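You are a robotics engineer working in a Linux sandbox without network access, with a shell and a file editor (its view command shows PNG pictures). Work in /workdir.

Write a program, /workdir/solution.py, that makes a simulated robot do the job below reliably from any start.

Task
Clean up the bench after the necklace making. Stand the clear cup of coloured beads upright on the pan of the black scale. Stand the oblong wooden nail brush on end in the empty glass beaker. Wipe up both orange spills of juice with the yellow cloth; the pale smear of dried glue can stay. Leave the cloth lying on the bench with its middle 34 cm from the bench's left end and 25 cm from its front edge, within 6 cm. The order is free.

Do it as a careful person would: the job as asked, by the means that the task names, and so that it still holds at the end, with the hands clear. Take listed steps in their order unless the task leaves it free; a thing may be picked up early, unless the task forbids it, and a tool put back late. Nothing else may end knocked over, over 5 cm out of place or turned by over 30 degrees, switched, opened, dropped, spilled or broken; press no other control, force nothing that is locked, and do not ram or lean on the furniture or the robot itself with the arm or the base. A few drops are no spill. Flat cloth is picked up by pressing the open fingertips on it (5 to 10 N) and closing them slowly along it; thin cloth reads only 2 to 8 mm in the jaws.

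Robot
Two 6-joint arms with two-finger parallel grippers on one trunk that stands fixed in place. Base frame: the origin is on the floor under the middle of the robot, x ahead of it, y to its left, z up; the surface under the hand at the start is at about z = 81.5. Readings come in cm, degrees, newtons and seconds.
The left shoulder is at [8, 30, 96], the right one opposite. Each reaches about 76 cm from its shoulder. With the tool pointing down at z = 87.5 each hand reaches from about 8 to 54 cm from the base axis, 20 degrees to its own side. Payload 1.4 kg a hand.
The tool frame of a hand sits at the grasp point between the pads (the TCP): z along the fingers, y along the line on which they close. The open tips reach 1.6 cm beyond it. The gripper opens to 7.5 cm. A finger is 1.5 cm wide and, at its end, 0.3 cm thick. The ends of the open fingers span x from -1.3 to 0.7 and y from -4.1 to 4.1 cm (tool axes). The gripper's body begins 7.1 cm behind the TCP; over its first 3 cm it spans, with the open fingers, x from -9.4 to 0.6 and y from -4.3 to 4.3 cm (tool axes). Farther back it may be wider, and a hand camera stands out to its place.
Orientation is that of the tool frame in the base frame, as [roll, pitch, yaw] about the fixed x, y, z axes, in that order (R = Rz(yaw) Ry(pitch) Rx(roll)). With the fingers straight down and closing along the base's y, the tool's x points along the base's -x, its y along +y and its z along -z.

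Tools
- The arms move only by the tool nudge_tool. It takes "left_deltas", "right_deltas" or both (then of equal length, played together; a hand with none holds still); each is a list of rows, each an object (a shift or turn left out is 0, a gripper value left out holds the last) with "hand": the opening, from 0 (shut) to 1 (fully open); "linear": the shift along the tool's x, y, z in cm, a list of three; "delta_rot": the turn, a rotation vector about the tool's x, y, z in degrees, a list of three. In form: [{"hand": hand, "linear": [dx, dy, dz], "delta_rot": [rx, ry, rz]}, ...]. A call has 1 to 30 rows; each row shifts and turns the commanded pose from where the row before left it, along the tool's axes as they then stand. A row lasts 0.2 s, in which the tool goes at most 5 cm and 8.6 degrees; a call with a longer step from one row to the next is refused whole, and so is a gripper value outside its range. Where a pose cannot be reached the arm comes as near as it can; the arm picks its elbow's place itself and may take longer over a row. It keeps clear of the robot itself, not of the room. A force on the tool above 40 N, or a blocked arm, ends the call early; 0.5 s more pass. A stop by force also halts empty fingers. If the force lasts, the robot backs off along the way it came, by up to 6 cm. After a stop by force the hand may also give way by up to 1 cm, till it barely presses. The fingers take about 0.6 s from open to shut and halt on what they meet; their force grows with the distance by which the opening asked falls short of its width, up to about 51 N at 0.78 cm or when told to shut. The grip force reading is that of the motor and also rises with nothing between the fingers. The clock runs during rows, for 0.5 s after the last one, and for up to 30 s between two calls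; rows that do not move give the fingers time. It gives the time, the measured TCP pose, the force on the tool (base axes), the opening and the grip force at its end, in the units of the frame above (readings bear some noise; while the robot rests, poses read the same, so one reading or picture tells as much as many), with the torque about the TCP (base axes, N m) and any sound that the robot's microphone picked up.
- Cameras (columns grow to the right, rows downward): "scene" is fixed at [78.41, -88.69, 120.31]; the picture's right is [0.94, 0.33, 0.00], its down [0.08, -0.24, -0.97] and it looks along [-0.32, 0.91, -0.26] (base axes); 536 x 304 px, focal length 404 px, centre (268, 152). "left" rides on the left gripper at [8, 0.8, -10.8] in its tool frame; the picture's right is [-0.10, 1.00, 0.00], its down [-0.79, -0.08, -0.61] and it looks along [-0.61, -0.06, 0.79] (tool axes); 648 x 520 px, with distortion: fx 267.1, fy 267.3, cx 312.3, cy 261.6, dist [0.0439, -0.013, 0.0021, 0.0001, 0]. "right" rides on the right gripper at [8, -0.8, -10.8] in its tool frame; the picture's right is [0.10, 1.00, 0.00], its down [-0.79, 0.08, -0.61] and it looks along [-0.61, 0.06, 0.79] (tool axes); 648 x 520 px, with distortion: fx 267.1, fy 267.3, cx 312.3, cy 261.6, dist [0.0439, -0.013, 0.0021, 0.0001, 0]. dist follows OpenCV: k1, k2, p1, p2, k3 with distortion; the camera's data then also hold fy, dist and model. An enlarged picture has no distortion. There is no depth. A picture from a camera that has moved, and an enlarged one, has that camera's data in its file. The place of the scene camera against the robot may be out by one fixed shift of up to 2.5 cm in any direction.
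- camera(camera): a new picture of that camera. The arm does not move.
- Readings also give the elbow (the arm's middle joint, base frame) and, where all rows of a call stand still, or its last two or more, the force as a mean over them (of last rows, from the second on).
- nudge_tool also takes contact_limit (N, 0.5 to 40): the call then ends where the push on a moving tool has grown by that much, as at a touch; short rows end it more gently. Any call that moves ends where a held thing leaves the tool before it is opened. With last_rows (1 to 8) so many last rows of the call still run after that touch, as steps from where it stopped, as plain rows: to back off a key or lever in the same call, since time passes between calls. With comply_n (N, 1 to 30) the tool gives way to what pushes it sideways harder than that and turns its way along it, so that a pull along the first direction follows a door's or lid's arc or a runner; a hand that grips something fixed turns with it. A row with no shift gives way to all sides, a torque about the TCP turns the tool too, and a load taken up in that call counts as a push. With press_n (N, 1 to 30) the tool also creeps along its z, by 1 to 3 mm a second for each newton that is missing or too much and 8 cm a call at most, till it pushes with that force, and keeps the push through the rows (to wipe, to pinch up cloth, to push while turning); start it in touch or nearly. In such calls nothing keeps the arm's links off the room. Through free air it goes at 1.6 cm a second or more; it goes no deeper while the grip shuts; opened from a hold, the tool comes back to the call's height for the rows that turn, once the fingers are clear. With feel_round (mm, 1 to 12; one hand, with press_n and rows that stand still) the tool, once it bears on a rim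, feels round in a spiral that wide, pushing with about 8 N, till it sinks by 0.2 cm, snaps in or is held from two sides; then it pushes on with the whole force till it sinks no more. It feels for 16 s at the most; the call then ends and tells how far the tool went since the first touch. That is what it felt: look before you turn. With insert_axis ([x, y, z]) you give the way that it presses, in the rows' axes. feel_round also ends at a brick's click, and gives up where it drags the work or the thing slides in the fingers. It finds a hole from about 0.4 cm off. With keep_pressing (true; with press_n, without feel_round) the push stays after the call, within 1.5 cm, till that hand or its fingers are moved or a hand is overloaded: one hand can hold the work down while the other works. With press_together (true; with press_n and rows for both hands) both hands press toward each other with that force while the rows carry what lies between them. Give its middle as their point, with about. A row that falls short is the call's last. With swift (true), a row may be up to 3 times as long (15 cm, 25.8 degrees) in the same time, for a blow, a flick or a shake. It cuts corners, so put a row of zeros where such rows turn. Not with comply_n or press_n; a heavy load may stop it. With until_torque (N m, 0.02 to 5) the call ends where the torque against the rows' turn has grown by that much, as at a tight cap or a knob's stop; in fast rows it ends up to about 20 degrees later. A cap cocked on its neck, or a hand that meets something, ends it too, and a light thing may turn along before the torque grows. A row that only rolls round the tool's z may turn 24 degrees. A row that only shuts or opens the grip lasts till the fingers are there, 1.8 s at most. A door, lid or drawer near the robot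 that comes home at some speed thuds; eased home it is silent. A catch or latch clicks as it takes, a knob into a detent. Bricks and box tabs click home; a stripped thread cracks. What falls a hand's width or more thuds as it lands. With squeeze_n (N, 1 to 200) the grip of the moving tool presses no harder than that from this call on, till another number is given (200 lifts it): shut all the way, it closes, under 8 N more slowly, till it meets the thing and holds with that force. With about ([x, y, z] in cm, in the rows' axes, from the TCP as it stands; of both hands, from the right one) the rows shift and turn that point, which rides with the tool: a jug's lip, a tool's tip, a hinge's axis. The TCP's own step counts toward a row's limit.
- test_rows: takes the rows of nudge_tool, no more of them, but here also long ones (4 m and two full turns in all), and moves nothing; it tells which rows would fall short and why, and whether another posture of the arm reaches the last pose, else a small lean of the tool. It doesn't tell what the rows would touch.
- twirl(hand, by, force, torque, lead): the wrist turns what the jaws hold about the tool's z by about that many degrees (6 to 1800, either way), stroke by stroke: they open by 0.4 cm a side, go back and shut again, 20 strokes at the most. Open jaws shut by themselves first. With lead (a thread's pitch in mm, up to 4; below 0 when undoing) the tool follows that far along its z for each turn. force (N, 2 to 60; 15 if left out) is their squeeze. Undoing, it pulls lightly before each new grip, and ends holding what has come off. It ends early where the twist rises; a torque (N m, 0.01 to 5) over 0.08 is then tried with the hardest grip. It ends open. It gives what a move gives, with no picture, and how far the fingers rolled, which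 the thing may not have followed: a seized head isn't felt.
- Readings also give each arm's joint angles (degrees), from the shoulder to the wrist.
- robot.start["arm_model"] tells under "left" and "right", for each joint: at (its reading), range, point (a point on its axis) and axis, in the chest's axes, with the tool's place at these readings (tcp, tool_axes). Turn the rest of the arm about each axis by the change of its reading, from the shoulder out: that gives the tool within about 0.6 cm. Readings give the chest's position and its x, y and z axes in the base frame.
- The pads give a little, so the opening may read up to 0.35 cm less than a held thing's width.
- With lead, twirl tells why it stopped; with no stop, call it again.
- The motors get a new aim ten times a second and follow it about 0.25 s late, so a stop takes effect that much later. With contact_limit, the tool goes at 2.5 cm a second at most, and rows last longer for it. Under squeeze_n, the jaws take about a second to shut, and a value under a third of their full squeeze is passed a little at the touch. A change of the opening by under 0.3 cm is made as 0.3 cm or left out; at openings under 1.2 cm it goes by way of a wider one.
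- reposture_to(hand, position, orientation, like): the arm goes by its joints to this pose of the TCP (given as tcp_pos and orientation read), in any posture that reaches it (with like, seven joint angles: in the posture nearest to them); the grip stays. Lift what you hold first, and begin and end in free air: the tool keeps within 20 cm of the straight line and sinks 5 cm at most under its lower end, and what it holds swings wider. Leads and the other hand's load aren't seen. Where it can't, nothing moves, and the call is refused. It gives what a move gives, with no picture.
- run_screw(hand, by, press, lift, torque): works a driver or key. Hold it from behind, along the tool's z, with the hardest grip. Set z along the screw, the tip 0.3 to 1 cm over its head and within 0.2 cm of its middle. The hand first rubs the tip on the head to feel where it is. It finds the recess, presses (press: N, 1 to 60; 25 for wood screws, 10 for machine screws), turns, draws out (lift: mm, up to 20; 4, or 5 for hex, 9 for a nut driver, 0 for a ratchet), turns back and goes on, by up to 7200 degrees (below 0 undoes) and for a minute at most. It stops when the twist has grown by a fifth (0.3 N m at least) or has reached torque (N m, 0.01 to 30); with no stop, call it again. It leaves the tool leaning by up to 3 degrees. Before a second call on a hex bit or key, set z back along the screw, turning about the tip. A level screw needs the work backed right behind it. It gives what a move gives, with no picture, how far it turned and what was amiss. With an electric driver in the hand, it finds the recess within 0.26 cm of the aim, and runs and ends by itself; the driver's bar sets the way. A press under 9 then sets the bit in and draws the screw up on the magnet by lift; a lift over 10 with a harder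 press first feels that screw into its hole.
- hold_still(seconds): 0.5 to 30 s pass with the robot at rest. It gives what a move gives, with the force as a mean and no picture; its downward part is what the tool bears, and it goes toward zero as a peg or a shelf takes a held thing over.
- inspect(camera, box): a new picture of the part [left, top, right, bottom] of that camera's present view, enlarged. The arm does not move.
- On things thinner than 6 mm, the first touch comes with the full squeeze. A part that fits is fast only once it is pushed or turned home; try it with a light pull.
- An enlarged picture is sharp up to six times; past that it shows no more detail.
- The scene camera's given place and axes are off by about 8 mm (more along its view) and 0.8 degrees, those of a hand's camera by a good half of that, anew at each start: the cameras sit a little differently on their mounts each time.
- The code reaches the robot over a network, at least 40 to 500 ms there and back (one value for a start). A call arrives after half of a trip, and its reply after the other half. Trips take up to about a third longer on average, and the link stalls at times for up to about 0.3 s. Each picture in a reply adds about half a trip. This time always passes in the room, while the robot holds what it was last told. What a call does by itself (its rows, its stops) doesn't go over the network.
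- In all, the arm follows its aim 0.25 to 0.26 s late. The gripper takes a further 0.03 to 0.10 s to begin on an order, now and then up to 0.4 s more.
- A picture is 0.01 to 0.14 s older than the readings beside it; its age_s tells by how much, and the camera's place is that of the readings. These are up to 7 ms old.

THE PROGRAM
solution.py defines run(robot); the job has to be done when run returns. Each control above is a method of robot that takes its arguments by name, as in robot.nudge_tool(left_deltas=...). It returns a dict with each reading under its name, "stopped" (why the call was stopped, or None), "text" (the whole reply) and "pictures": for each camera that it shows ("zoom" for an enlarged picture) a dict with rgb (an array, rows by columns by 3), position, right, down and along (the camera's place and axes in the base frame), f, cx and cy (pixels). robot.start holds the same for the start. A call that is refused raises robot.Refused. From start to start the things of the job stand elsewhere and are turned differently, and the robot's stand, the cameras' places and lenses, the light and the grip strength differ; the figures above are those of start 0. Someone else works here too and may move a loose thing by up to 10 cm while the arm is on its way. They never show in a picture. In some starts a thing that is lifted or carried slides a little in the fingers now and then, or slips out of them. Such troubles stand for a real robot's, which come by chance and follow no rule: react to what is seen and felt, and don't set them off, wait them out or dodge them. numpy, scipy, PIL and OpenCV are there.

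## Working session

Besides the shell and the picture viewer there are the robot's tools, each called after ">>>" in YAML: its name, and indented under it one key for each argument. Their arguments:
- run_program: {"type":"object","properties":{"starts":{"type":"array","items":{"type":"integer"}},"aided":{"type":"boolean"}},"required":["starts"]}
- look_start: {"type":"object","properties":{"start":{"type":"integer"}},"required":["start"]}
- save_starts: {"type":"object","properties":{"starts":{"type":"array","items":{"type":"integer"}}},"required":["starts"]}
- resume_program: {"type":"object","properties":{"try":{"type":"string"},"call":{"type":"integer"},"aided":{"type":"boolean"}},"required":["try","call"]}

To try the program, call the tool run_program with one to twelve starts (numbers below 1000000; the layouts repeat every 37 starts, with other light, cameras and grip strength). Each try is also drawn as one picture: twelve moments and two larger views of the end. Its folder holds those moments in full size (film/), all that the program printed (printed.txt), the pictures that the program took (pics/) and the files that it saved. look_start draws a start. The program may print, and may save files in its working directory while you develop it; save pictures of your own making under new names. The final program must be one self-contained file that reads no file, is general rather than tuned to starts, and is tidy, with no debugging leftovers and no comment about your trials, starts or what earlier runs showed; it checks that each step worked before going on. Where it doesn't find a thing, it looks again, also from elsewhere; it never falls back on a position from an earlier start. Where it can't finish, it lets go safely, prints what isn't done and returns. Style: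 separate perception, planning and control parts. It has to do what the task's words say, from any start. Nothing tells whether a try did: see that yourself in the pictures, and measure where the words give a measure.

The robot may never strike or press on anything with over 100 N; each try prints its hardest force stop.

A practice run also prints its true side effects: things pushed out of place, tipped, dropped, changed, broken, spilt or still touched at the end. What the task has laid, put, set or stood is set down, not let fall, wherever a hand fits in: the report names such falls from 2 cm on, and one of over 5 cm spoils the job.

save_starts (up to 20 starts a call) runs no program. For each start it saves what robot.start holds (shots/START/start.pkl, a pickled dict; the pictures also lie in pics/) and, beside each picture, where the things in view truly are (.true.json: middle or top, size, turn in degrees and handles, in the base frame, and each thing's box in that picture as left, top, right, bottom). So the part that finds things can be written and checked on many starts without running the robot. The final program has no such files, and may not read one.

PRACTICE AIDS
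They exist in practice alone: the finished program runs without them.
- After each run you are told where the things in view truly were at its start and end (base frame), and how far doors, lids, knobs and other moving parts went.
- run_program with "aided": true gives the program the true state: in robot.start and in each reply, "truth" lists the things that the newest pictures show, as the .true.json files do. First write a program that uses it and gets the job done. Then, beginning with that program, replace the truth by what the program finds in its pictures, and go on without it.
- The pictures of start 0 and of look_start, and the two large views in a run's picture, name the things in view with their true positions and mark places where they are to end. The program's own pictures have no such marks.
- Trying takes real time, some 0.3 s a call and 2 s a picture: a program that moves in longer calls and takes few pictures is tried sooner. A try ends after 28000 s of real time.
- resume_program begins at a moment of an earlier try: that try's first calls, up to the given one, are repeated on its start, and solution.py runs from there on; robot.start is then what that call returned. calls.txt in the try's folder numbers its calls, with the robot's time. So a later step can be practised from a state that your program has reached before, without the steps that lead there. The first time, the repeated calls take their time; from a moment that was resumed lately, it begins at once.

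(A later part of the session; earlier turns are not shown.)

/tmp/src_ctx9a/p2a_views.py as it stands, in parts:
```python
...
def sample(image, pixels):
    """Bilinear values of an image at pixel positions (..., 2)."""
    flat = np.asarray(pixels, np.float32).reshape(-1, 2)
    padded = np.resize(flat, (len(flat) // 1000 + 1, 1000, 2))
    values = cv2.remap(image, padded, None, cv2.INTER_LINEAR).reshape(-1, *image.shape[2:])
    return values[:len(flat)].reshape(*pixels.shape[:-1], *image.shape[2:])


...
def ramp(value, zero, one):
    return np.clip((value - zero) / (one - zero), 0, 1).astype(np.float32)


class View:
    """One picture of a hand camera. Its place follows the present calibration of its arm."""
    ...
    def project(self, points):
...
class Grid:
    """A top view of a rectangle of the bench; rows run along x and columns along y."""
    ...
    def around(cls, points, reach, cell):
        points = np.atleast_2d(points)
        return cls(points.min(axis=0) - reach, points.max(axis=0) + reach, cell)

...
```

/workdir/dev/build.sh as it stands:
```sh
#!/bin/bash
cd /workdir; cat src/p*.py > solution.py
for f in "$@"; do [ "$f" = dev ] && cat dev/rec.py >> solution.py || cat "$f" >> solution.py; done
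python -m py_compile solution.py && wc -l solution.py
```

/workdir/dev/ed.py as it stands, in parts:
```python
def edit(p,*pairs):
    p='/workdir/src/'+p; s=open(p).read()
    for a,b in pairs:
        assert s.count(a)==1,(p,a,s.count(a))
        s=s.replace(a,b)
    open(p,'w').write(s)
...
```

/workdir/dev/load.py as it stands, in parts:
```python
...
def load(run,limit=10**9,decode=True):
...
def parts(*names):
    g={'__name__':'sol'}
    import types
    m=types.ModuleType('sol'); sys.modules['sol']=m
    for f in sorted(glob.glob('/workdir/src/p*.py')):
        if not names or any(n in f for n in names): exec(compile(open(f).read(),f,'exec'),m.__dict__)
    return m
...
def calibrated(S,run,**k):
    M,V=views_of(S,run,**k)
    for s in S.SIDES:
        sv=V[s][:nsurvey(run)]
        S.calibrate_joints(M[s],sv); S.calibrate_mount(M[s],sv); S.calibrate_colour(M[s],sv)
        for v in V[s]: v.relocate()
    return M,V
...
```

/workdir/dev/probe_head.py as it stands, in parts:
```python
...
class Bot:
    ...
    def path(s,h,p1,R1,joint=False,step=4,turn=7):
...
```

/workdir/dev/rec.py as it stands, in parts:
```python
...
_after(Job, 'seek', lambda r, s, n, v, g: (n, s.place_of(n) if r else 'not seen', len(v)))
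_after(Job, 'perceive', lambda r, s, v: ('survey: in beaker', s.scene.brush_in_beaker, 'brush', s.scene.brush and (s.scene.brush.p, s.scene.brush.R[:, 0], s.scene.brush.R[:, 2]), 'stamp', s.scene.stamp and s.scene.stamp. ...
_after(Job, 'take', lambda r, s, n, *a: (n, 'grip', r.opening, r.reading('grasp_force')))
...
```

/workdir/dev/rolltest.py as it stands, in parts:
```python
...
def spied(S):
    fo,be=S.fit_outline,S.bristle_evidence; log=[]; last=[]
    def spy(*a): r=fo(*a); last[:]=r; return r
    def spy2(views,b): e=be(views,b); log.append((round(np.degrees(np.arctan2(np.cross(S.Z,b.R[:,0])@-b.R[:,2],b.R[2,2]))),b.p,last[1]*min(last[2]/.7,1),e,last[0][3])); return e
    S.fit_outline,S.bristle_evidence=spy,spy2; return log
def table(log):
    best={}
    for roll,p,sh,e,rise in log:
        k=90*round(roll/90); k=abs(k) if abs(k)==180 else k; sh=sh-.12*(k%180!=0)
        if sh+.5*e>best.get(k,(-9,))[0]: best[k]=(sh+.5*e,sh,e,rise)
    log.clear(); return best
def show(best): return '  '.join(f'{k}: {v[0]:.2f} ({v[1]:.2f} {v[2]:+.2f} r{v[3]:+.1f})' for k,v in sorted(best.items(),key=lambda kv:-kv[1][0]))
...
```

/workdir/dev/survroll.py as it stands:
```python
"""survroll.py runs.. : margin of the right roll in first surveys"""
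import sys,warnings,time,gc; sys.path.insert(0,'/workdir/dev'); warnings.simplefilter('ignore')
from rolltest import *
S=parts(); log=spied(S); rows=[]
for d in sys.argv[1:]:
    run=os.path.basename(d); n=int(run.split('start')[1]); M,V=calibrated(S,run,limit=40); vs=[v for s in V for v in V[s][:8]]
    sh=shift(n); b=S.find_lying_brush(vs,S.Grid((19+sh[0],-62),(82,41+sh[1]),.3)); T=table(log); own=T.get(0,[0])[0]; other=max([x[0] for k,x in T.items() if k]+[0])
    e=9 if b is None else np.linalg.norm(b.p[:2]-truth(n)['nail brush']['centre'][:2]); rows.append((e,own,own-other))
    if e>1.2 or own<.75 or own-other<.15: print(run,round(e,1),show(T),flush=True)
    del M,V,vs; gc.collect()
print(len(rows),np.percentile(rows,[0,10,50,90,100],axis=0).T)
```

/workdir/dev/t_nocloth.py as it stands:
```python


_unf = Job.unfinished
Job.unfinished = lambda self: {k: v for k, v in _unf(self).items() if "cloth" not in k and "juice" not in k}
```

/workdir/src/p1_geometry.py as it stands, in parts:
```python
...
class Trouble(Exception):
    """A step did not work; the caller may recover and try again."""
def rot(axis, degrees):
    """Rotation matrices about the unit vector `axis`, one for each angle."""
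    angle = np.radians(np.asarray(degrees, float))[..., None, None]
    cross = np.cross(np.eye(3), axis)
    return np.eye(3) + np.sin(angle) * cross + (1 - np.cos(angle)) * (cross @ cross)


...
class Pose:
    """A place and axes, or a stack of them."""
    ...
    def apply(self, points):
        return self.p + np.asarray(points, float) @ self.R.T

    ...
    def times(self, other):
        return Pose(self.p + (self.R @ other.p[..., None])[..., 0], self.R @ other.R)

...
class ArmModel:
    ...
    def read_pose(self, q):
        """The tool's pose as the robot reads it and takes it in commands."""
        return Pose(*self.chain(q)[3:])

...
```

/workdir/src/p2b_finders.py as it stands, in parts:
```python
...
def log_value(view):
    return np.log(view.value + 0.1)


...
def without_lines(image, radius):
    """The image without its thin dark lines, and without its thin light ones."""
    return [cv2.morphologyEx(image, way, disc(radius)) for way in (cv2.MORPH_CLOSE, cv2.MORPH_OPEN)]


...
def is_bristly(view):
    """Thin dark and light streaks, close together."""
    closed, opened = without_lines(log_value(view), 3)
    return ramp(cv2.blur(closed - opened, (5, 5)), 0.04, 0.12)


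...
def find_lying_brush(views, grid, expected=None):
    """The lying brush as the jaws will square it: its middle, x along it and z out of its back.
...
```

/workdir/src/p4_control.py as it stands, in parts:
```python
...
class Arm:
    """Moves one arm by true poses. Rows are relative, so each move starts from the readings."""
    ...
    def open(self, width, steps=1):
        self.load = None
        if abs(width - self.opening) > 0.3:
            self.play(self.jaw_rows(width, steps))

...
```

```bash
cd /workdir; for r in runs/034_*; do echo $r; grep -E "practice drop at|Looking|Planning|Not done|survey|turned|released|brush grip|Error|real" $r/out.txt | grep -v "again: practice" | sed -E 's/array//g; s/stamp .*//; s/survey: in beaker/S/; s/[][()]//g; s/ +/ /g' | cut -c1-110 | tr '\n' '|' ; echo; done
```

```text
runs/034_start106
36 56s S False brush 42.31, 11.84, 83.2 , -0.8 , 0.61, 0. , 0., 0., 1. |62 124s brush grip 3.51 52.4|62 124s practice drop at row 6 of 33|102 186s S False brush 42.67, 12.27, 83.2 , -0.72, 0.7 , 0. , 0., 0., 1. |110 212s brush grip 3.51 52.1|110 212s practice drop at row 9 of 34|148 272s S False brush 42.5 , 12.21, 83.2 , -0.79, 0.61, 0. , 0., 0., 1. |157 299s brush grip 3.51 52.0|164 317s turned 41.83 13.79 83.2 |175 343s brush grip 3.5 51.8|189 373s released 31.42 -20.74 92.98|224 426s S True brush None |224 426s real 561 cpu 58|
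runs/034_start109
36 46s S False brush 43.02, 21.37, 83.2 , -0.96, 0.27, 0. , 0., 0., 1. |61 105s brush grip 3.53 53.9|61 105s practice drop at row 13 of 38|101 159s S False brush 43.41, 21.72, 83.2 , 0.98, 0.19, 0. , 0., 0., 1. |110 184s brush grip 3.53 54.2|110 184s practice drop at row 14 of 32|148 235s S False brush 42.86, 22.22, 83.2 , 0.77, 0.64, 0. , 0., 0., 1. |155 259s brush grip 3.48 54.2|172 289s released 36.85 -17.87 91.79|207 333s S True brush None |207 333s real 468 cpu 53|
runs/034_start134
36 47s S False brush 45.07, 51.95, 83.2 , 0.61, 0.79, 0. , 0., 0., 1. |64 113s brush grip 3.52 50.5|64 113s practice drop at row 12 of 21|102 161s S False brush 45.19, 51.74, 83.2 , 0.3 , 0.95, 0. , 0., 0., 1. |111 189s brush grip 3.52 51.0|111 189s practice drop at row 4 of 15|149 237s S False brush 44.95, 51.52, 83.2 , 0.12, 0.99, 0. , 0., 0., 1. |159 264s brush grip 3.5 51.7|171 288s released 30.78 15.38 91.43|206 329s S True brush None |206 329s real 476 cpu 61|
runs/034_start20172
36 51s S False brush 42.18, 32.96, 83.2 , 0.88, 0.48, 0. , 0., 0., 1. |64 119s brush grip 3.53 44.6|64 119s practice drop at row 11 of 22|104 176s S False brush 42.39, 31.45, 83.2 , 0.58, 0.81, 0. , 0., 0., 1. |111 200s brush grip 3.5 45.2|113 202s practice drop at row 20 of 36|150 259s S False brush 43.67, -7.73, 83.2 , -0.54, 0.84, 0. , 0., 0., -1. |160 286s brush grip 3.53 45.5|172 311s released 28.04 -19.66 92.32|207 357s S True brush None |207 357s real 517 cpu 52|
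runs/034_start20460
36 47s S False brush 44.68, 20.3 , 83.2 , -0.1, 1. , 0. , 0., 0., 1. |67 110s brush grip 3.5 51.8|69 113s practice drop at row 41 of 49|109 173s S False brush 41.09, -16.28, 83.2 , 0.15, 0.99, 0. , 0., -0., -1. |122 204s brush grip 3.5 52.3|122 204s practice drop at row 11 of 20|160 254s S False brush 41.5 , -16.97, 83.2 , -0.08, 1. , 0. , 0., 0., -1. |170 278s brush grip 3.52 51.6|185 306s Looking again: something holds the right hand back.|225 365s S False brush 41.4 , -16.86, 83.2 , -0.11, 0.99, 0. , 0., 0., -1. |235 388s brush grip 3.5 51.6|248 413s released 30.98 -26.68 91.23|285 458s S True brush None |285 458s real 660 cpu 64|
runs/034_start74
36 56s S False brush 46.62, 30.33, 83.2 , -0.22, 0.98, 0. , 0., 0., 1. |60 118s brush grip 3.52 51.0|61 121s Looking again: the left arm stopped: stopped in row 7 left hand: the held thing left the tool; the com|101 181s S False brush 45.26, 29.17, 83.2 , -0.38, 0.92, 0. , 0., 0., 1. |109 207s brush grip 3.5 51.4|111 209s practice drop at row 10 of 37|149 270s S False brush 44.52, 18.54, 83.2 , 0.86, 0.52, 0. , 0., -0., -1. |159 300s brush grip 3.54 50.8|159 300s practice drop at row 11 of 16|195 357s S False brush 45.08, 16.75, 83.2 , 0.84, 0.54, 0. , 0., -0., -1. |203 382s brush grip 3.56 50.3|219 415s released 27.23 -17.67 92.47|256 472s S True brush None |256 472s real 639 cpu 64|
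runs/034_start75
36 54s S False brush 45.55, 55.43, 83.2 , 0.6, 0.8, 0. , 0., 0., 1. |60 119s brush grip 3.5 45.4|60 119s practice drop at row 17 of 21|98 176s S False brush 42.12, 54.45, 83.2 , 0.04, 1. , 0. , 0., 0., 1. |106 203s brush grip 3.5 44.9|108 205s practice drop at row 17 of 30|145 262s S False brush 48.36, 26.23, 83.2 , -0.76, 0.65, 0. , 0., 0., -1. |155 292s brush grip 3.53 44.8|161 310s turned 46.31 25.58 83.2 |172 336s brush grip 3.53 44.9|185 362s released 24.89 15.91 91.66|220 409s S True brush None |220 409s real 607 cpu 66|
runs/034_start89
36 45s S False brush 43.09, 23.36, 83.2 , -0.81, 0.59, 0. , 0., 0., 1. |66 109s brush grip 3.54 55.1|66 109s practice drop at row 14 of 26|106 161s S False brush 42.63, 22.2 , 83.2 , -0.45, 0.89, 0. , 0., 0., 1. |117 189s brush grip 3.5 55.3|119 191s practice drop at row 13 of 35|157 242s S False brush 44.92, 8.59, 83.2 , 0.87, 0.5 , 0. , 0., 0., 1. |168 270s brush grip 3.54 54.5|184 299s released 23.85 -17.93 91.88|219 342s S True brush None |219 342s real 495 cpu 52|
```

```bash
cd /workdir && sed -E 's/array//g; s/stamp .*//; s/[][()]//g; s/ +/ /g' runs/034_start20460/out.txt | grep -vE "scale|cup|cloth" | sed -n 3,70p | cut -c1-130; cat dev/tr.py; python3 dev/tr.py 034_start20460 170 190
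```

```text
36 47s beaker 33.36 -24.21 90.71 16
36 47s survey: in beaker False brush 44.68, 20.3 , 83.2 , -0.1, 1. , 0. , 0., 0., 1. 
60 98s brush 44.61 19.89 83.2 1
63 103s brush 44.52 19.85 83.2 1
67 110s brush grip 3.5 51.8
69 113s held brush 3.5 2.83, 0.04, 1.59, 0.33, -2.07, -1.18
69 113s practice drop at row 41 of 49
71 123s Looking again: practice drop.
109 173s beaker 33.45 -24.32 90.64 16
109 173s survey: in beaker False brush 41.09, -16.28, 83.2 , 0.15, 0.99, 0. , 0., -0., -1. 
114 190s brush 41.01 -16.46 83.2 1
117 195s brush 40.95 -16.45 83.2 1
122 204s brush grip 3.5 52.3
122 204s practice drop at row 11 of 20
123 207s Looking again: practice drop.
160 254s beaker 33.28 -24.14 90.76 16
160 254s survey: in beaker False brush 41.5 , -16.97, 83.2 , -0.08, 1. , 0. , 0., 0., -1. 
164 267s brush 41.59 -16.51 83.2 1
167 272s brush 41.54 -16.61 83.2 1
170 278s brush grip 3.52 51.6
172 280s held brush 3.52 2.22, 0.17, 2.93, 0.3 , -2.35, -0.87
175 289s held brush 3.52 2.13, 0.04, 3.05, -0.12, 0.95, 0.19
175 289s beaker 33.45 -24.49 91.02 1
178 293s held brush 3.5 2.14, 0.07, 3.08, -0.11, 3.31, 0.16
178 293s rim share 0.9892714 True
185 306s Looking again: something holds the right hand back.
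225 365s beaker 30.94 -26.31 90.55 16
225 365s survey: in beaker False brush 41.4 , -16.86, 83.2 , -0.11, 0.99, 0. , 0., 0., -1. 
229 377s brush 41.39 -17.03 83.2 1
232 382s brush 41.42 -17.12 83.2 1
235 388s brush grip 3.5 51.6
237 390s held brush 3.5 2.9 , 0.02, 1.64, 0.19, -1.33, 0.23
240 399s held brush 3.5 3.01, -0.01, 1.69, 0.02, -0.42, 0.37
240 399s beaker 30.97 -26.7 91.04 1
243 403s held brush 3.5 3. , 0. , 1.6, -0.19, 0.32, 0.29
243 403s rim share 1.0 True
248 413s released 30.98 -26.68 91.23
285 458s beaker 31.04 -26.63 90.55 16
285 458s survey: in beaker True brush None 
285 458s real 660 cpu 64
"""tr.py RUN a b : readings of the moving arm for calls a..b"""
import sys; sys.path.insert(0,'/workdir/dev')
from load import *
L=load(sys.argv[1],int(sys.argv[3])+1,False)
for i in range(int(sys.argv[2]),len(L)):
    n,k,r=L[i]
    if n!='nudge_tool': print(i,n); continue
    s='left' if 'left_deltas' in k else 'right'; rows=k[s+'_deltas']
    from scipy.spatial.transform import Rotation as R
    A=R.from_euler('xyz',r[s+'_orientation'],degrees=True).as_matrix()
    d=A@np.sum([x.get('linear',[0,0,0]) for x in rows],axis=0)
    print(i,s[0],'%.0fs'%r['time'],len(rows),'cmd',d.round(1),'tcp',np.round(r[s+'_tcp_pos'],1),'tilt %.0f'%np.degrees(np.arccos(-A[2,2])),'F',r[s+'_wrist_force'],'w',r[s+'_gripper_width'],r[s+'_grasp_force'],{a:b for a,b in k.items() if 'deltas' not in a} or '',(r['stopped'] or '')[:60])
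170 r 278s 3 cmd [0. 0. 0.] tcp [ 42.1 -20.2  83.8] tilt 26 F [-0.6, -0.4, 1.1] w 3.52 51.6 {'squeeze_n': 50} 
171 r 280s 7 cmd [0.1 0.  4. ] tcp [ 41.6 -20.2  86.4] tilt 26 F [3.2, -1.2, -2.6] w 3.52 52.1  
172 camera
173 r 288s 30 cmd [ -6.8 -18.8  12.8] tcp [ 37.  -31.3 106.1] tilt 48 F [1.9, 0.0, 1.2] w 3.52 51.9  
174 r 289s 5 cmd [ 0. -0. -4.] tcp [ 36.9 -31.4 102.2] tilt 48 F [2.9, -1.3, 1.2] w 3.52 51.9  
175 camera
176 r 292s 6 cmd [-4.9  5.1  0.7] tcp [ 32.3 -26.3 102.7] tilt 64 F [2.2, -1.8, 1.8] w 3.5 52.0  
177 r 293s 3 cmd [-0.   0.1 -1. ] tcp [ 32.3 -26.2 101.7] tilt 64 F [-2.4, 1.2, -1.9] w 3.5 52.5  
178 camera
179 r 295s 6 cmd [-0.1  0.  -4. ] tcp [ 32.5 -26.2  98.5] tilt 65 F [-1.2, -0.8, 2.8] w 3.5 51.9  
180 r 297s 3 cmd [-0.3  0.  -0.7] tcp [ 32.6 -26.1  98.4] tilt 65 F [-1.0, 1.7, 3.5] w 3.5 52.0  
181 r 298s 3 cmd [-0.4 -0.  -0.6] tcp [ 32.6 -26.1  98.4] tilt 65 F [-0.6, 2.4, 4.5] w 3.5 51.9  
182 r 299s 3 cmd [-0.4 -0.1 -0.6] tcp [ 32.6 -26.1  98.3] tilt 65 F [0.6, -1.0, 5.7] w 3.5 51.9  
183 r 301s 8 cmd [-0.9  0.  -5. ] tcp [ 30.7 -26.   92. ] tilt 62 F [0.2, -0.8, 1.9] w 3.5 52.4  
184 r 302s 4 cmd [ 1.5 -0.1  1.3] tcp [ 31.2 -26.1  92.1] tilt 62 F [-1.2, 0.9, -0.4] w 3.5 51.8  
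185 r 306s 14 cmd [ 0.6  0.  11.2] tcp [ 32.3 -26.3 103.1] tilt 64 F [-0.4, 2.3, -3.4] w 3.5 52.7  
186 r 313s 29 cmd [  2.1   2.8 -20.3] tcp [ 42.8 -20.1  87.8] tilt 27 F [-0.4, -0.2, 2.4] w 3.5 51.5  
187 r 315s 4 cmd [-0.6 -0.2 -1.1] tcp [ 42.  -20.2  86.5] tilt 27 F [-0.5, -0.3, 2.1] w 3.5 51.9  
188 r 317s 8 cmd [-0. -0. -2.] tcp [ 42.1 -20.3  84.4] tilt 27 F [-0.8, -0.1, 2.8] w 3.5 52.4  
189 r 319s 6 cmd [0. 0. 0.] tcp [ 42.1 -20.2  84.4] tilt 27 F [1.2, 0.1, 1.4] w 5.2 0.0  
190 r 322s 12 cmd [ 0.2 -0.   9. ] tcp [ 41.8 -20.1  92.4] tilt 27 F [0.0, 0.1, -1.5] w 5.2 0.0  
```

```bash
cd /workdir && cat > dev/upside.py <<'E'
"""upside.py : streak levels on upturned and on normal brushes in close looks"""
import sys,warnings,re; sys.path.insert(0,'/workdir/dev'); warnings.simplefilter('ignore')
from rolltest import *
S=parts(); num=lambda s:np.array(re.findall(r'-?\d+\.\d*',s),float); items=[]
for d in sys.argv[1:]:
    run=os.path.basename(d); looks={}; pose=None
    for line in open(d+'/out.txt'):
        m=re.match(r'\[(\d+) \d+s\] (survey: .*brush (\(.*\)) stamp (.*) card|brush (\[.*\]|not seen) 1$)',line)
        if not m: continue
        if m[3]: pose=num(m[3]).reshape(3,3); continue
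        if pose is not None and pose[2,2]<-.5 and len(num(m[5])): looks[int(m[1])]=(pose.copy(),num(m[5]))
    if not looks: continue
    M,V=calibrated(S,run,keep=lambda i,n:i in looks)
    for v in [v for s in V for v in V[s] if v.call in looks]:
        pose,at=looks[v.call]; e=S.Pose(at,np.transpose([pose[1],np.cross(pose[2],pose[1]),pose[2]]))
        items.append((run,v.call,({**dict(rgb=cv2.imencode('.png',v.rgb)[1]),'f':v.matrix[0,0],'fy':v.matrix[1,1],'cx':v.matrix[0,2],'cy':v.matrix[1,2],'dist':v.distortion,
            **dict(zip(('position','right','down','along'),[(c:=v.model.read_pose(v.joints).times(v.mount)).p,*c.R.T]))},v.model,v.joints,v.opening),(e.p,e.R)))
pickle.dump(items,open('/tmp/upside.pkl','wb')); print(len(items))
E
python3 dev/upside.py runs/034_*; cat > /tmp/t.py <<'E'
import sys,warnings,time; sys.path.insert(0,'/workdir/dev'); warnings.simplefilter('ignore')
from rolltest import *
S=parts(); log=spied(S); ims=[]
def levels(v,b):
    px=v.project(b.apply(S.BRISTLES)); c,o=S.without_lines(S.log_value(v),3); c2,o2=S.without_lines(v.saturation,3)
    return [np.median(S.sample(cv2.blur(x,(5,5)),px)) for x in (c-o,c2-o2,v.saturation,v.value)]
for run,c,(p,m,j,o),e in pickle.load(open('/tmp/upside.pkl','rb')):
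    v=S.View({**p,'rgb':cv2.imdecode(p['rgb'],1)},m,j,o); e=S.Pose(*e)
    b=S.find_lying_brush([v],S.Grid.around(e.p,16,.2),e); print(run[9:],c,np.round(levels(v,e),3).tolist().__repr__()[:0],' '.join('%.3f'%x for x in levels(v,e)),show(table(log))[:66])
    ims.append(cv2.getRectSubPix(v.rgb[...,::-1].copy(),(110,180),tuple(v.project(e.p).astype(float)))[::-1,::-1])
cv2.imwrite('/workdir/view/a.png',np.hstack(ims[:15]))
rows=[]
for f in sorted(glob.glob('/tmp/br/*.pkl')):
    M,looks=pickle.load(open(f,'rb'))
    for c,(p,s,j,o),pose,stamp,was in looks[:3]:
        if pose[2,2]<.9 or not len(was) or np.linalg.norm(was-pose[0])>1.5: continue
        v=S.View({**p,'rgb':cv2.imdecode(p['rgb'],1)},M[s],j,o); e=S.Pose(was,np.transpose([pose[1],np.cross(pose[2],pose[1]),pose[2]])@S.rot(S.X,180)); rows.append(levels(v,e))
np.set_printoptions(precision=3); print(len(rows)); print(np.percentile(rows,[0,50,90,98,100],axis=0))
E
python3 /tmp/t.py
```

```text
17
20172 154  0.081 0.108 0.458 0.580 180: 1.06 (1.00 +0.12 r+0.5)  0: 0.99 (0.99 +0.00 r-0.4)  90: 0.37
20172 157  0.103 0.113 0.438 0.544 180: 1.13 (1.00 +0.26 r+0.5)  0: 0.99 (0.99 +0.00 r-0.8)  90: 0.37
20460 114  0.198 0.159 0.368 0.557 180: 1.42 (0.99 +0.86 r+0.4)  0: 0.91 (0.91 +0.00 r-0.2)  90: 0.77
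20460 117  0.226 0.157 0.356 0.461 180: 1.44 (0.99 +0.90 r+0.4)  0: 0.86 (0.86 +0.00 r-0.7)  90: 0.74
20460 164  0.089 0.096 0.446 0.542 180: 1.10 (1.00 +0.19 r+0.4)  0: 1.00 (1.00 +0.00 r-0.6)
20460 167  0.087 0.090 0.455 0.485 0: 1.00 (1.00 +0.00 r-0.9)  180: 0.99 (0.98 +0.04 r+0.3)
20460 229  0.069 0.088 0.467 0.546 180: 1.00 (1.00 +0.01 r+0.4)  0: 1.00 (1.00 +0.00 r-0.5)
20460 232  0.084 0.085 0.462 0.481 180: 1.03 (1.00 +0.06 r+0.4)  0: 0.96 (0.96 +0.00 r-0.6)  -90: 0.3
74 153  0.199 0.085 0.327 0.361 180: 1.43 (0.98 +0.89 r+0.3)  0: 0.97 (0.97 +0.00 r-0.9)  -90: 0.7
74 156  0.193 0.078 0.327 0.291 180: 1.43 (0.97 +0.91 r+0.4)  0: 0.97 (0.97 +0.00 r-0.9)  -90: 0.6
74 199  0.088 0.092 0.482 0.544 0: 1.08 (1.00 +0.16 r-0.3)  180: 1.05 (1.00 +0.11 r+0.5)  90: 0.91
74 201  0.100 0.089 0.472 0.502 180: 1.16 (1.00 +0.33 r+0.5)  0: 1.00 (1.00 +0.00 r-0.8)  90: 0.84
75 149  0.176 0.060 0.261 0.469 180: 1.32 (0.95 +0.74 r+0.1)  0: 0.96 (0.96 +0.00 r-1.0)  -90: 0.6
75 152  0.149 0.049 0.266 0.354 180: 1.25 (0.92 +0.67 r+0.2)  0: 0.92 (0.92 +0.00 r-1.2)  90: 0.58
75 161  0.034 0.005 0.464 0.439 180: 1.29 (0.95 +0.67 r+0.2)  0: 0.87 (0.87 +0.00 r-0.8)  -90: 0.6
75 164  0.055 0.018 0.416 0.650 180: 1.04 (1.00 +0.08 r+0.3)  0: 1.04 (0.96 +0.15 r-0.5)  90: 0.88
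75 167  0.038 0.008 0.428 0.660 180: 1.01 (0.99 +0.04 r+0.3)  0: 1.00 (1.00 +0.00 r-1.1)  90: 0.37
128
[[0.002 0.002 0.365 0.5  ]
 [0.007 0.006 0.524 0.833]
 [0.015 0.012 0.536 0.955]
 [0.019 0.015 0.546 1.038]
 [0.019 0.016 0.562 1.159]]
```

View /workdir/view/a.png

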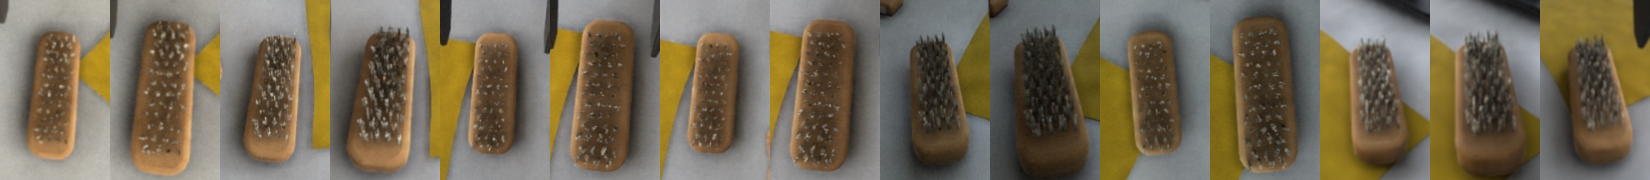

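```bash
cd /workdir && python3 - <<'E'
import sys; sys.path.insert(0,'/workdir/dev')
from ed import *
edit('p2b_finders.py',('''    """Thin dark and light streaks, close together."""
    closed, opened = without_lines(log_value(view), 3)
    return ramp(cv2.blur(closed - opened, (5, 5)), 0.04, 0.12)
''','''    """Fine streaks and specks, in brightness or in colour."""
    specks = sum(np.subtract(*without_lines(image, 3)) for image in (log_value(view), view.saturation))
    return ramp(cv2.blur(specks, (5, 5)), 0.04, 0.12)
'''))
E
sed -i '/^rows=\[\]/,$d' /tmp/t.py; python3 /tmp/t.py | cut -c1-12,37-120 > /tmp/a.txt &
python3 dev/rolltest.py | sed -E 's/array//g; s/\(\(.*\)\)//' | cut -c1-90; wait; cat /tmp/a.txt
```

```text
032_start20172 92  90: 1.06 (0.88 +0.37 r+0.1)  0: 0.68 (0.68 +0.00 r-0.5)  180: 0.64 (0.9
032_start20172 131  90: 1.07 (0.87 +0.38 r+0.1)  0: 1.02 (1.00 +0.03 r-0.2)  -90: 0.67 (0.
032_start20172 171  90: 1.02 (0.81 +0.42 r+0.1)  -90: 0.57 (0.82 -0.50 r+0.2)  0: 0.53 (0.
032_start20172 205  90: 1.06 (0.88 +0.36 r+0.1)  0: 0.64 (0.64 +0.00 r-0.1)  180: 0.60 (0.
   127  90: 1.20 (0.87 +0.67 r+0.4)  -90: 0.58 (0.88 -0.60 r+0.5)  0: 0.51 (0.51 +0.00 r+0
   166  90: 1.20 (0.87 +0.67 r+0.4)  -90: 0.62 (0.88 -0.53 r+0.5)  0: 0.52 (0.52 +0.00 r+0
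   241  90: 1.21 (0.88 +0.65 r+0.4)  -90: 0.59 (0.88 -0.59 r+0.4)  0: 0.52 (0.52 +0.00 r+0
   279  90: 1.22 (0.88 +0.67 r+0.4)  -90: 0.59 (0.88 -0.57 r+0.4)  0: 0.55 (0.55 +0.00 r+0
   320  90: 1.21 (0.88 +0.66 r+0.4)  -90: 0.63 (0.88 -0.50 r+0.4)  0: 0.55 (0.55 +0.00 r+0
   361  90: 1.22 (0.88 +0.69 r+0.4)  -90: 0.61 (0.88 -0.54 r+0.5)  0: 0.53 (0.53 +0.00 r+0
032_start20460 75  180: 1.43 (0.99 +0.88 r+0.0)  0: 0.99 (0.99 +0.00 r-0.6)  -90: 0.90 (0.
032_start20460 146  180: 1.46 (1.00 +0.91 r+0.1)  0: 1.00 (1.00 +0.01 r-0.6)  90: 0.90 (0.
032_start20460 211  180: 1.47 (1.00 +0.95 r+0.1)  -90: 1.00 (0.85 +0.28 r-0.3)  0: 0.99 (0
   111  180: 1.47 (1.00 +0.94 r+0.3)  0: 1.00 (1.00 +0.00 r-0.7)  90: 0.43 (0.43 -0.01 r+0
   116  180: 1.48 (1.00 +0.96 r+0.3)  0: 1.00 (1.00 +0.00 r-1.0)  90: 0.67 (0.53 +0.30 r-0
   182  180: 1.49 (1.00 +0.97 r+0.3)  0: 1.02 (1.00 +0.05 r-0.5)  90: 0.43 (0.40 +0.05 r+0
   184  180: 1.48 (1.00 +0.96 r+0.3)  0: 1.00 (1.00 +0.00 r-1.0) 1.4
   246  180: 1.48 (1.00 +0.95 r+0.3)  0: 1.06 (1.00 +0.12 r-0.5)  90: 0.45 (0.43 +0.03 r+0
   248  180: 1.46 (1.00 +0.92 r+0.3)  0: 1.00 (1.00 +0.00 r-1.0)  90: 0.37 (0.36 +0.03 r+0
20172 154  080: 1.42 (1.00 +0.85 r+0.5)  0: 0.99 (0.99 +0.00 r-0.4)  90: 0.37
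20172 157  080: 1.41 (1.00 +0.82 r+0.5)  0: 0.99 (0.99 +0.00 r-0.8)  90: 0.37
20460 114  080: 1.48 (0.99 +0.99 r+0.4)  0: 0.91 (0.91 +0.00 r-0.2)  90: 0.77
20460 117  080: 1.48 (0.99 +0.99 r+0.4)  0: 0.86 (0.86 +0.00 r-0.7)  90: 0.75
20460 164  080: 1.44 (1.00 +0.88 r+0.4)  0: 1.00 (1.00 +0.00 r-0.6)
20460 167  080: 1.39 (0.98 +0.82 r+0.3)  0: 1.00 (1.00 +0.00 r-0.9)
20460 229  080: 1.43 (1.00 +0.87 r+0.4)  0: 1.00 (1.00 +0.00 r-0.5)
20460 232  080: 1.39 (1.00 +0.78 r+0.4)  0: 0.96 (0.96 +0.00 r-0.6)  -90: 0.3
74 153  0.19 1.48 (0.98 +0.99 r+0.3)  0: 0.97 (0.97 +0.00 r-0.9)  -90: 0.7
74 156  0.19 1.47 (0.97 +1.00 r+0.4)  0: 0.97 (0.97 +0.00 r-0.9)  -90: 0.6
74 199  0.08 1.44 (1.00 +0.89 r+0.5)  0: 1.08 (1.00 +0.16 r-0.3)  90: 0.91
74 201  0.10 1.48 (1.00 +0.96 r+0.5)  0: 1.00 (0.98 +0.05 r-0.4)  90: 0.84
75 149  0.17 1.42 (0.95 +0.93 r+0.1)  0: 0.96 (0.96 +0.00 r-1.0)  -90: 0.7
75 152  0.14 1.38 (0.92 +0.92 r+0.2)  0: 0.92 (0.92 +0.00 r-1.2)  90: 0.59
75 161  0.03 1.40 (0.95 +0.89 r+0.2)  0: 0.87 (0.87 +0.00 r-0.8)  -90: 0.6
75 164  0.05 1.38 (1.00 +0.75 r+0.3)  0: 1.04 (0.96 +0.15 r-0.5)  90: 0.88
75 167  0.03 1.38 (0.99 +0.78 r+0.3)  0: 1.00 (1.00 +0.00 r-1.1)  90: 0.37
```

```bash
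cd /workdir && (python3 dev/brushtest.py > /tmp/bt.txt 2>&1 &) ; python3 dev/survroll.py runs/0{28,29,31}_* | cut -c1-130; cat /tmp/bt.txt | cut -c1-150
```

```text
028_start2003 1.2 0: 1.00 (1.00 +0.01 r-0.1)  -90: 0.88 (0.88 +0.00 r+0.4)  90: 0.66 (0.88 -0.43 r+0.2)  180: 0.51 (1.00 -0.98 r+0
028_start2011 0.6 0: 1.00 (1.00 +0.00 r+0.3)  -90: 0.88 (0.88 +0.00 r+0.5)  180: 0.47 (0.96 -0.98 r+1.0)  90: 0.40 (0.85 -0.90 r+0
028_start2019 0.7 0: 1.00 (1.00 +0.00 r+0.1)  -90: 0.87 (0.88 -0.02 r+0.3)  180: 0.50 (1.00 -1.00 r+0.8)  90: 0.41 (0.52 -0.21 r+0
028_start2024 0.2 0: 0.98 (1.00 -0.04 r+0.2)  -90: 0.88 (0.88 +0.00 r+0.4)  180: 0.57 (0.99 -0.83 r+0.9)  90: 0.41 (0.87 -0.91 r+0
028_start3100 0.2 0: 1.00 (1.00 +0.00 r+0.2)  -90: 0.85 (0.88 -0.05 r+0.4)  180: 0.52 (1.00 -0.96 r+0.9)  90: 0.08 (0.43 -0.70 r+0
028_start3107 0.5 0: 1.00 (1.00 +0.00 r+0.2)  -90: 0.88 (0.88 -0.00 r+0.3)  180: 0.53 (1.00 -0.95 r+1.1)  90: 0.49 (0.88 -0.78 r+0
028_start3113 0.5 0: 1.00 (1.00 +0.00 r+0.3)  -90: 0.90 (0.88 +0.04 r+0.2)  90: 0.52 (0.88 -0.72 r+0.4)  180: 0.51 (1.00 -0.97 r+0
028_start3122 0.8 0: 1.00 (1.00 +0.00 r+0.3)  -90: 0.85 (0.88 -0.05 r+0.5)  180: 0.52 (1.00 -0.96 r+0.7)  90: 0.40 (0.86 -0.92 r+0
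028_start3128 0.7 0: 1.00 (1.00 -0.00 r+0.3)  -90: 0.88 (0.88 -0.00 r+0.4)  90: 0.54 (0.84 -0.61 r+0.8)  180: 0.50 (1.00 -0.99 r+1
028_start3135 0.1 0: 0.99 (1.00 -0.03 r+0.3)  -90: 0.88 (0.88 -0.00 r+0.4)  180: 0.55 (1.00 -0.90 r+0.9)  90: 0.50 (0.88 -0.77 r+0
029_start4001 0.5 0: 1.00 (1.00 +0.00 r+0.3)  -90: 0.88 (0.88 +0.00 r+0.5)  180: 0.50 (1.00 -0.99 r+1.2)  90: 0.29 (0.48 -0.38 r+0
029_start4008 0.1 0: 0.99 (1.00 -0.02 r+0.3)  -90: 0.88 (0.88 +0.00 r+0.5)  180: 0.51 (1.00 -0.98 r+1.1)  90: 0.47 (0.88 -0.83 r+1
029_start4012 0.2 0: 1.00 (1.00 +0.00 r+0.3)  -90: 0.88 (0.88 +0.00 r+0.5)  180: 0.53 (0.98 -0.90 r+1.0)  90: 0.45 (0.86 -0.81 r+0
029_start4023 0.2 0: 0.98 (1.00 -0.03 r+0.3)  -90: 0.88 (0.88 +0.00 r+0.5)  180: 0.56 (1.00 -0.89 r+1.0)  90: 0.47 (0.88 -0.83 r+0
029_start4029 1.1 0: 0.89 (0.91 -0.05 r+0.3)  -90: 0.74 (0.74 +0.00 r+0.4)  180: 0.45 (0.85 -0.81 r+1.0)  90: 0.35 (0.48 -0.26 r+0
029_start5105 0.1 0: 1.01 (1.00 +0.02 r+0.3)  -90: 0.88 (0.88 +0.00 r+0.5)  180: 0.52 (1.00 -0.96 r+1.2)  90: 0.48 (0.88 -0.80 r+0
029_start5111 0.7 0: 1.00 (1.00 +0.00 r+0.3)  -90: 0.88 (0.88 +0.00 r+0.4)  90: 0.66 (0.88 -0.44 r+0.1)  180: 0.50 (1.00 -1.00 r+0
029_start5124 1.0 0: 0.92 (0.93 -0.00 r+0.3)  -90: 0.79 (0.79 +0.00 r+0.4)  90: 0.42 (0.75 -0.67 r+0.6)  180: 0.37 (0.86 -0.99 r+0
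029_start5131 0.5 0: 0.98 (0.98 +0.00 r+0.4)  -90: 0.85 (0.86 -0.00 r+0.5)  90: 0.52 (0.84 -0.65 r+0.8)  180: 0.48 (0.94 -0.92 r+0
031_start4029 1.2 0: 0.95 (0.98 -0.05 r+0.3)  -90: 0.79 (0.79 +0.00 r+0.4)  180: 0.45 (0.82 -0.75 r+0.8)  90: 0.26 (0.45 -0.38 r+0
031_start5124 1.1 0: 0.92 (0.92 -0.00 r+0.3)  -90: 0.79 (0.79 +0.00 r+0.4)  90: 0.45 (0.79 -0.67 r+0.6)  180: 0.38 (0.87 -0.99 r+0
031_start7406 0.7 0: 0.98 (0.99 -0.02 r+0.3)  -90: 0.87 (0.87 +0.00 r+0.4)  180: 0.52 (0.98 -0.90 r+1.0)  90: 0.34 (0.74 -0.81 r+0
031_start7418 0.5 0: 0.93 (0.93 +0.00 r+0.2)  -90: 0.81 (0.81 +0.00 r+0.3)  90: 0.42 (0.79 -0.74 r+0.6)  180: 0.42 (0.90 -0.96 r+0
031_start7422 0.5 0: 0.98 (1.00 -0.04 r+0.3)  -90: 0.88 (0.88 +0.00 r+0.4)  180: 0.56 (0.95 -0.79 r+0.9)  90: 0.41 (0.82 -0.81 r+0
031_start7430 0.1 0: 1.00 (1.00 +0.00 r+0.3)  -90: 0.85 (0.88 -0.05 r+0.5)  90: 0.71 (0.88 -0.34 r+0.3)  180: 0.51 (1.00 -0.98 r+1
031_start7433 1.2 0: 0.97 (0.95 +0.03 r+0.2)  -90: 0.86 (0.86 +0.00 r+0.3)  180: 0.48 (0.84 -0.72 r+0.8)  90: 0.39 (0.73 -0.67 r+0
35 [[0.07 0.15 0.48 1.1  1.24]
 [0.89 0.93 1.   1.   1.02]
 [0.1  0.11 0.13 0.31 0.5 ]]
022_start76 60 was [] now None 
025_start100 60 was [38.86 32.04 83.2 ] now [38.86 32.04 83.2 ] 0: 0.93 (0.93 +0.00 r+0.3)  90: 0.83 (0.83 +0.00 r+0.5)  180: 0.33 (0.77 -0.87 r+0.7) 
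```

```bash
cd /workdir && sleep 45; cut -c1-150 /tmp/bt.txt | tail -8; cat > dev/t_drop.py <<'E'


_play = Arm.play
_drops = [0]
def _dropping(self, rows, **options):
    import inspect
    names = [f.function for f in inspect.stack()]
    if "bring_over_beaker" in names and "travel" in names and len(rows) > 8 and _drops[0] < 2:
        rng = np.random.default_rng(int(abs(self.joints).sum() * 100)); _drops[0] += 1
        k = min(int(len(rows) * rng.uniform(0.4, 1.1)), len(rows) - 1); print("practice drop at row", k, "of", len(rows))
        _play(self, rows[:k] + [{**rows[k], "hand": 0.65}, {}, {}], **options)
        self.load = None
        raise Trouble("practice drop")
    _play(self, rows, **options)
Arm.play = _dropping
E
dev/build.sh dev/t_nocloth.py dev/t_drop.py dev; cp -r src /tmp/src_ctx9b
cat > dev/drops.sh <<'E'
#!/bin/bash
for r in /workdir/runs/$1_*; do echo -n "$(basename $r) "; grep -E "practice drop at|Looking|Planning|Not done|survey|turned|released|Error|real" $r/out.txt | grep -v "again: practice" | sed -E 's/array//g; s/stamp .*//; s/survey: in beaker/S/; s/[][()]//g; s/ +/ /g; s/ [0-9]+s / /; s/False brush //; s/practice drop at row/DROP/' | cut -c1-95 | sed 1d | tr '\n' '|' ; echo; done
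E
chmod +x dev/drops.sh
```

```text
029_start5124 331 was [] now [36.36  3.05 83.2 ] 90: 0.79 (0.61 +0.36 r+0.2)  0: 0.49 (0.49 +0.00 r+0.1)  -90: 0.35 (0.59 -0.47 r+0.3)  180: 0.30 (0.4
029_start5124 372 was [36.3   3.02 83.2 ] now [36.34  2.99 83.2 ] 90: 0.92 (0.66 +0.52 r+0.3)  0: 0.49 (0.49 +0.00 r+0.0)  180: 0.33 (0.47 -0.28 r+0.1
029_start5124 375 was [] now [36.51  3.07 83.2 ] 90: 0.93 (0.66 +0.53 r+0.2)  -90: 0.23 (0.64 -0.80 r+0.3)
233 [[ 0.    0.    0.    0.01  9.  ]
 [ 0.    0.99  1.    1.    1.  ]
 [-0.93  0.47  0.93  1.    1.  ]
 [-1.   -1.   -1.   -0.92 -0.28]
 [ 0.69  1.08  1.76  2.01  3.23]]
2181 solution.py
```

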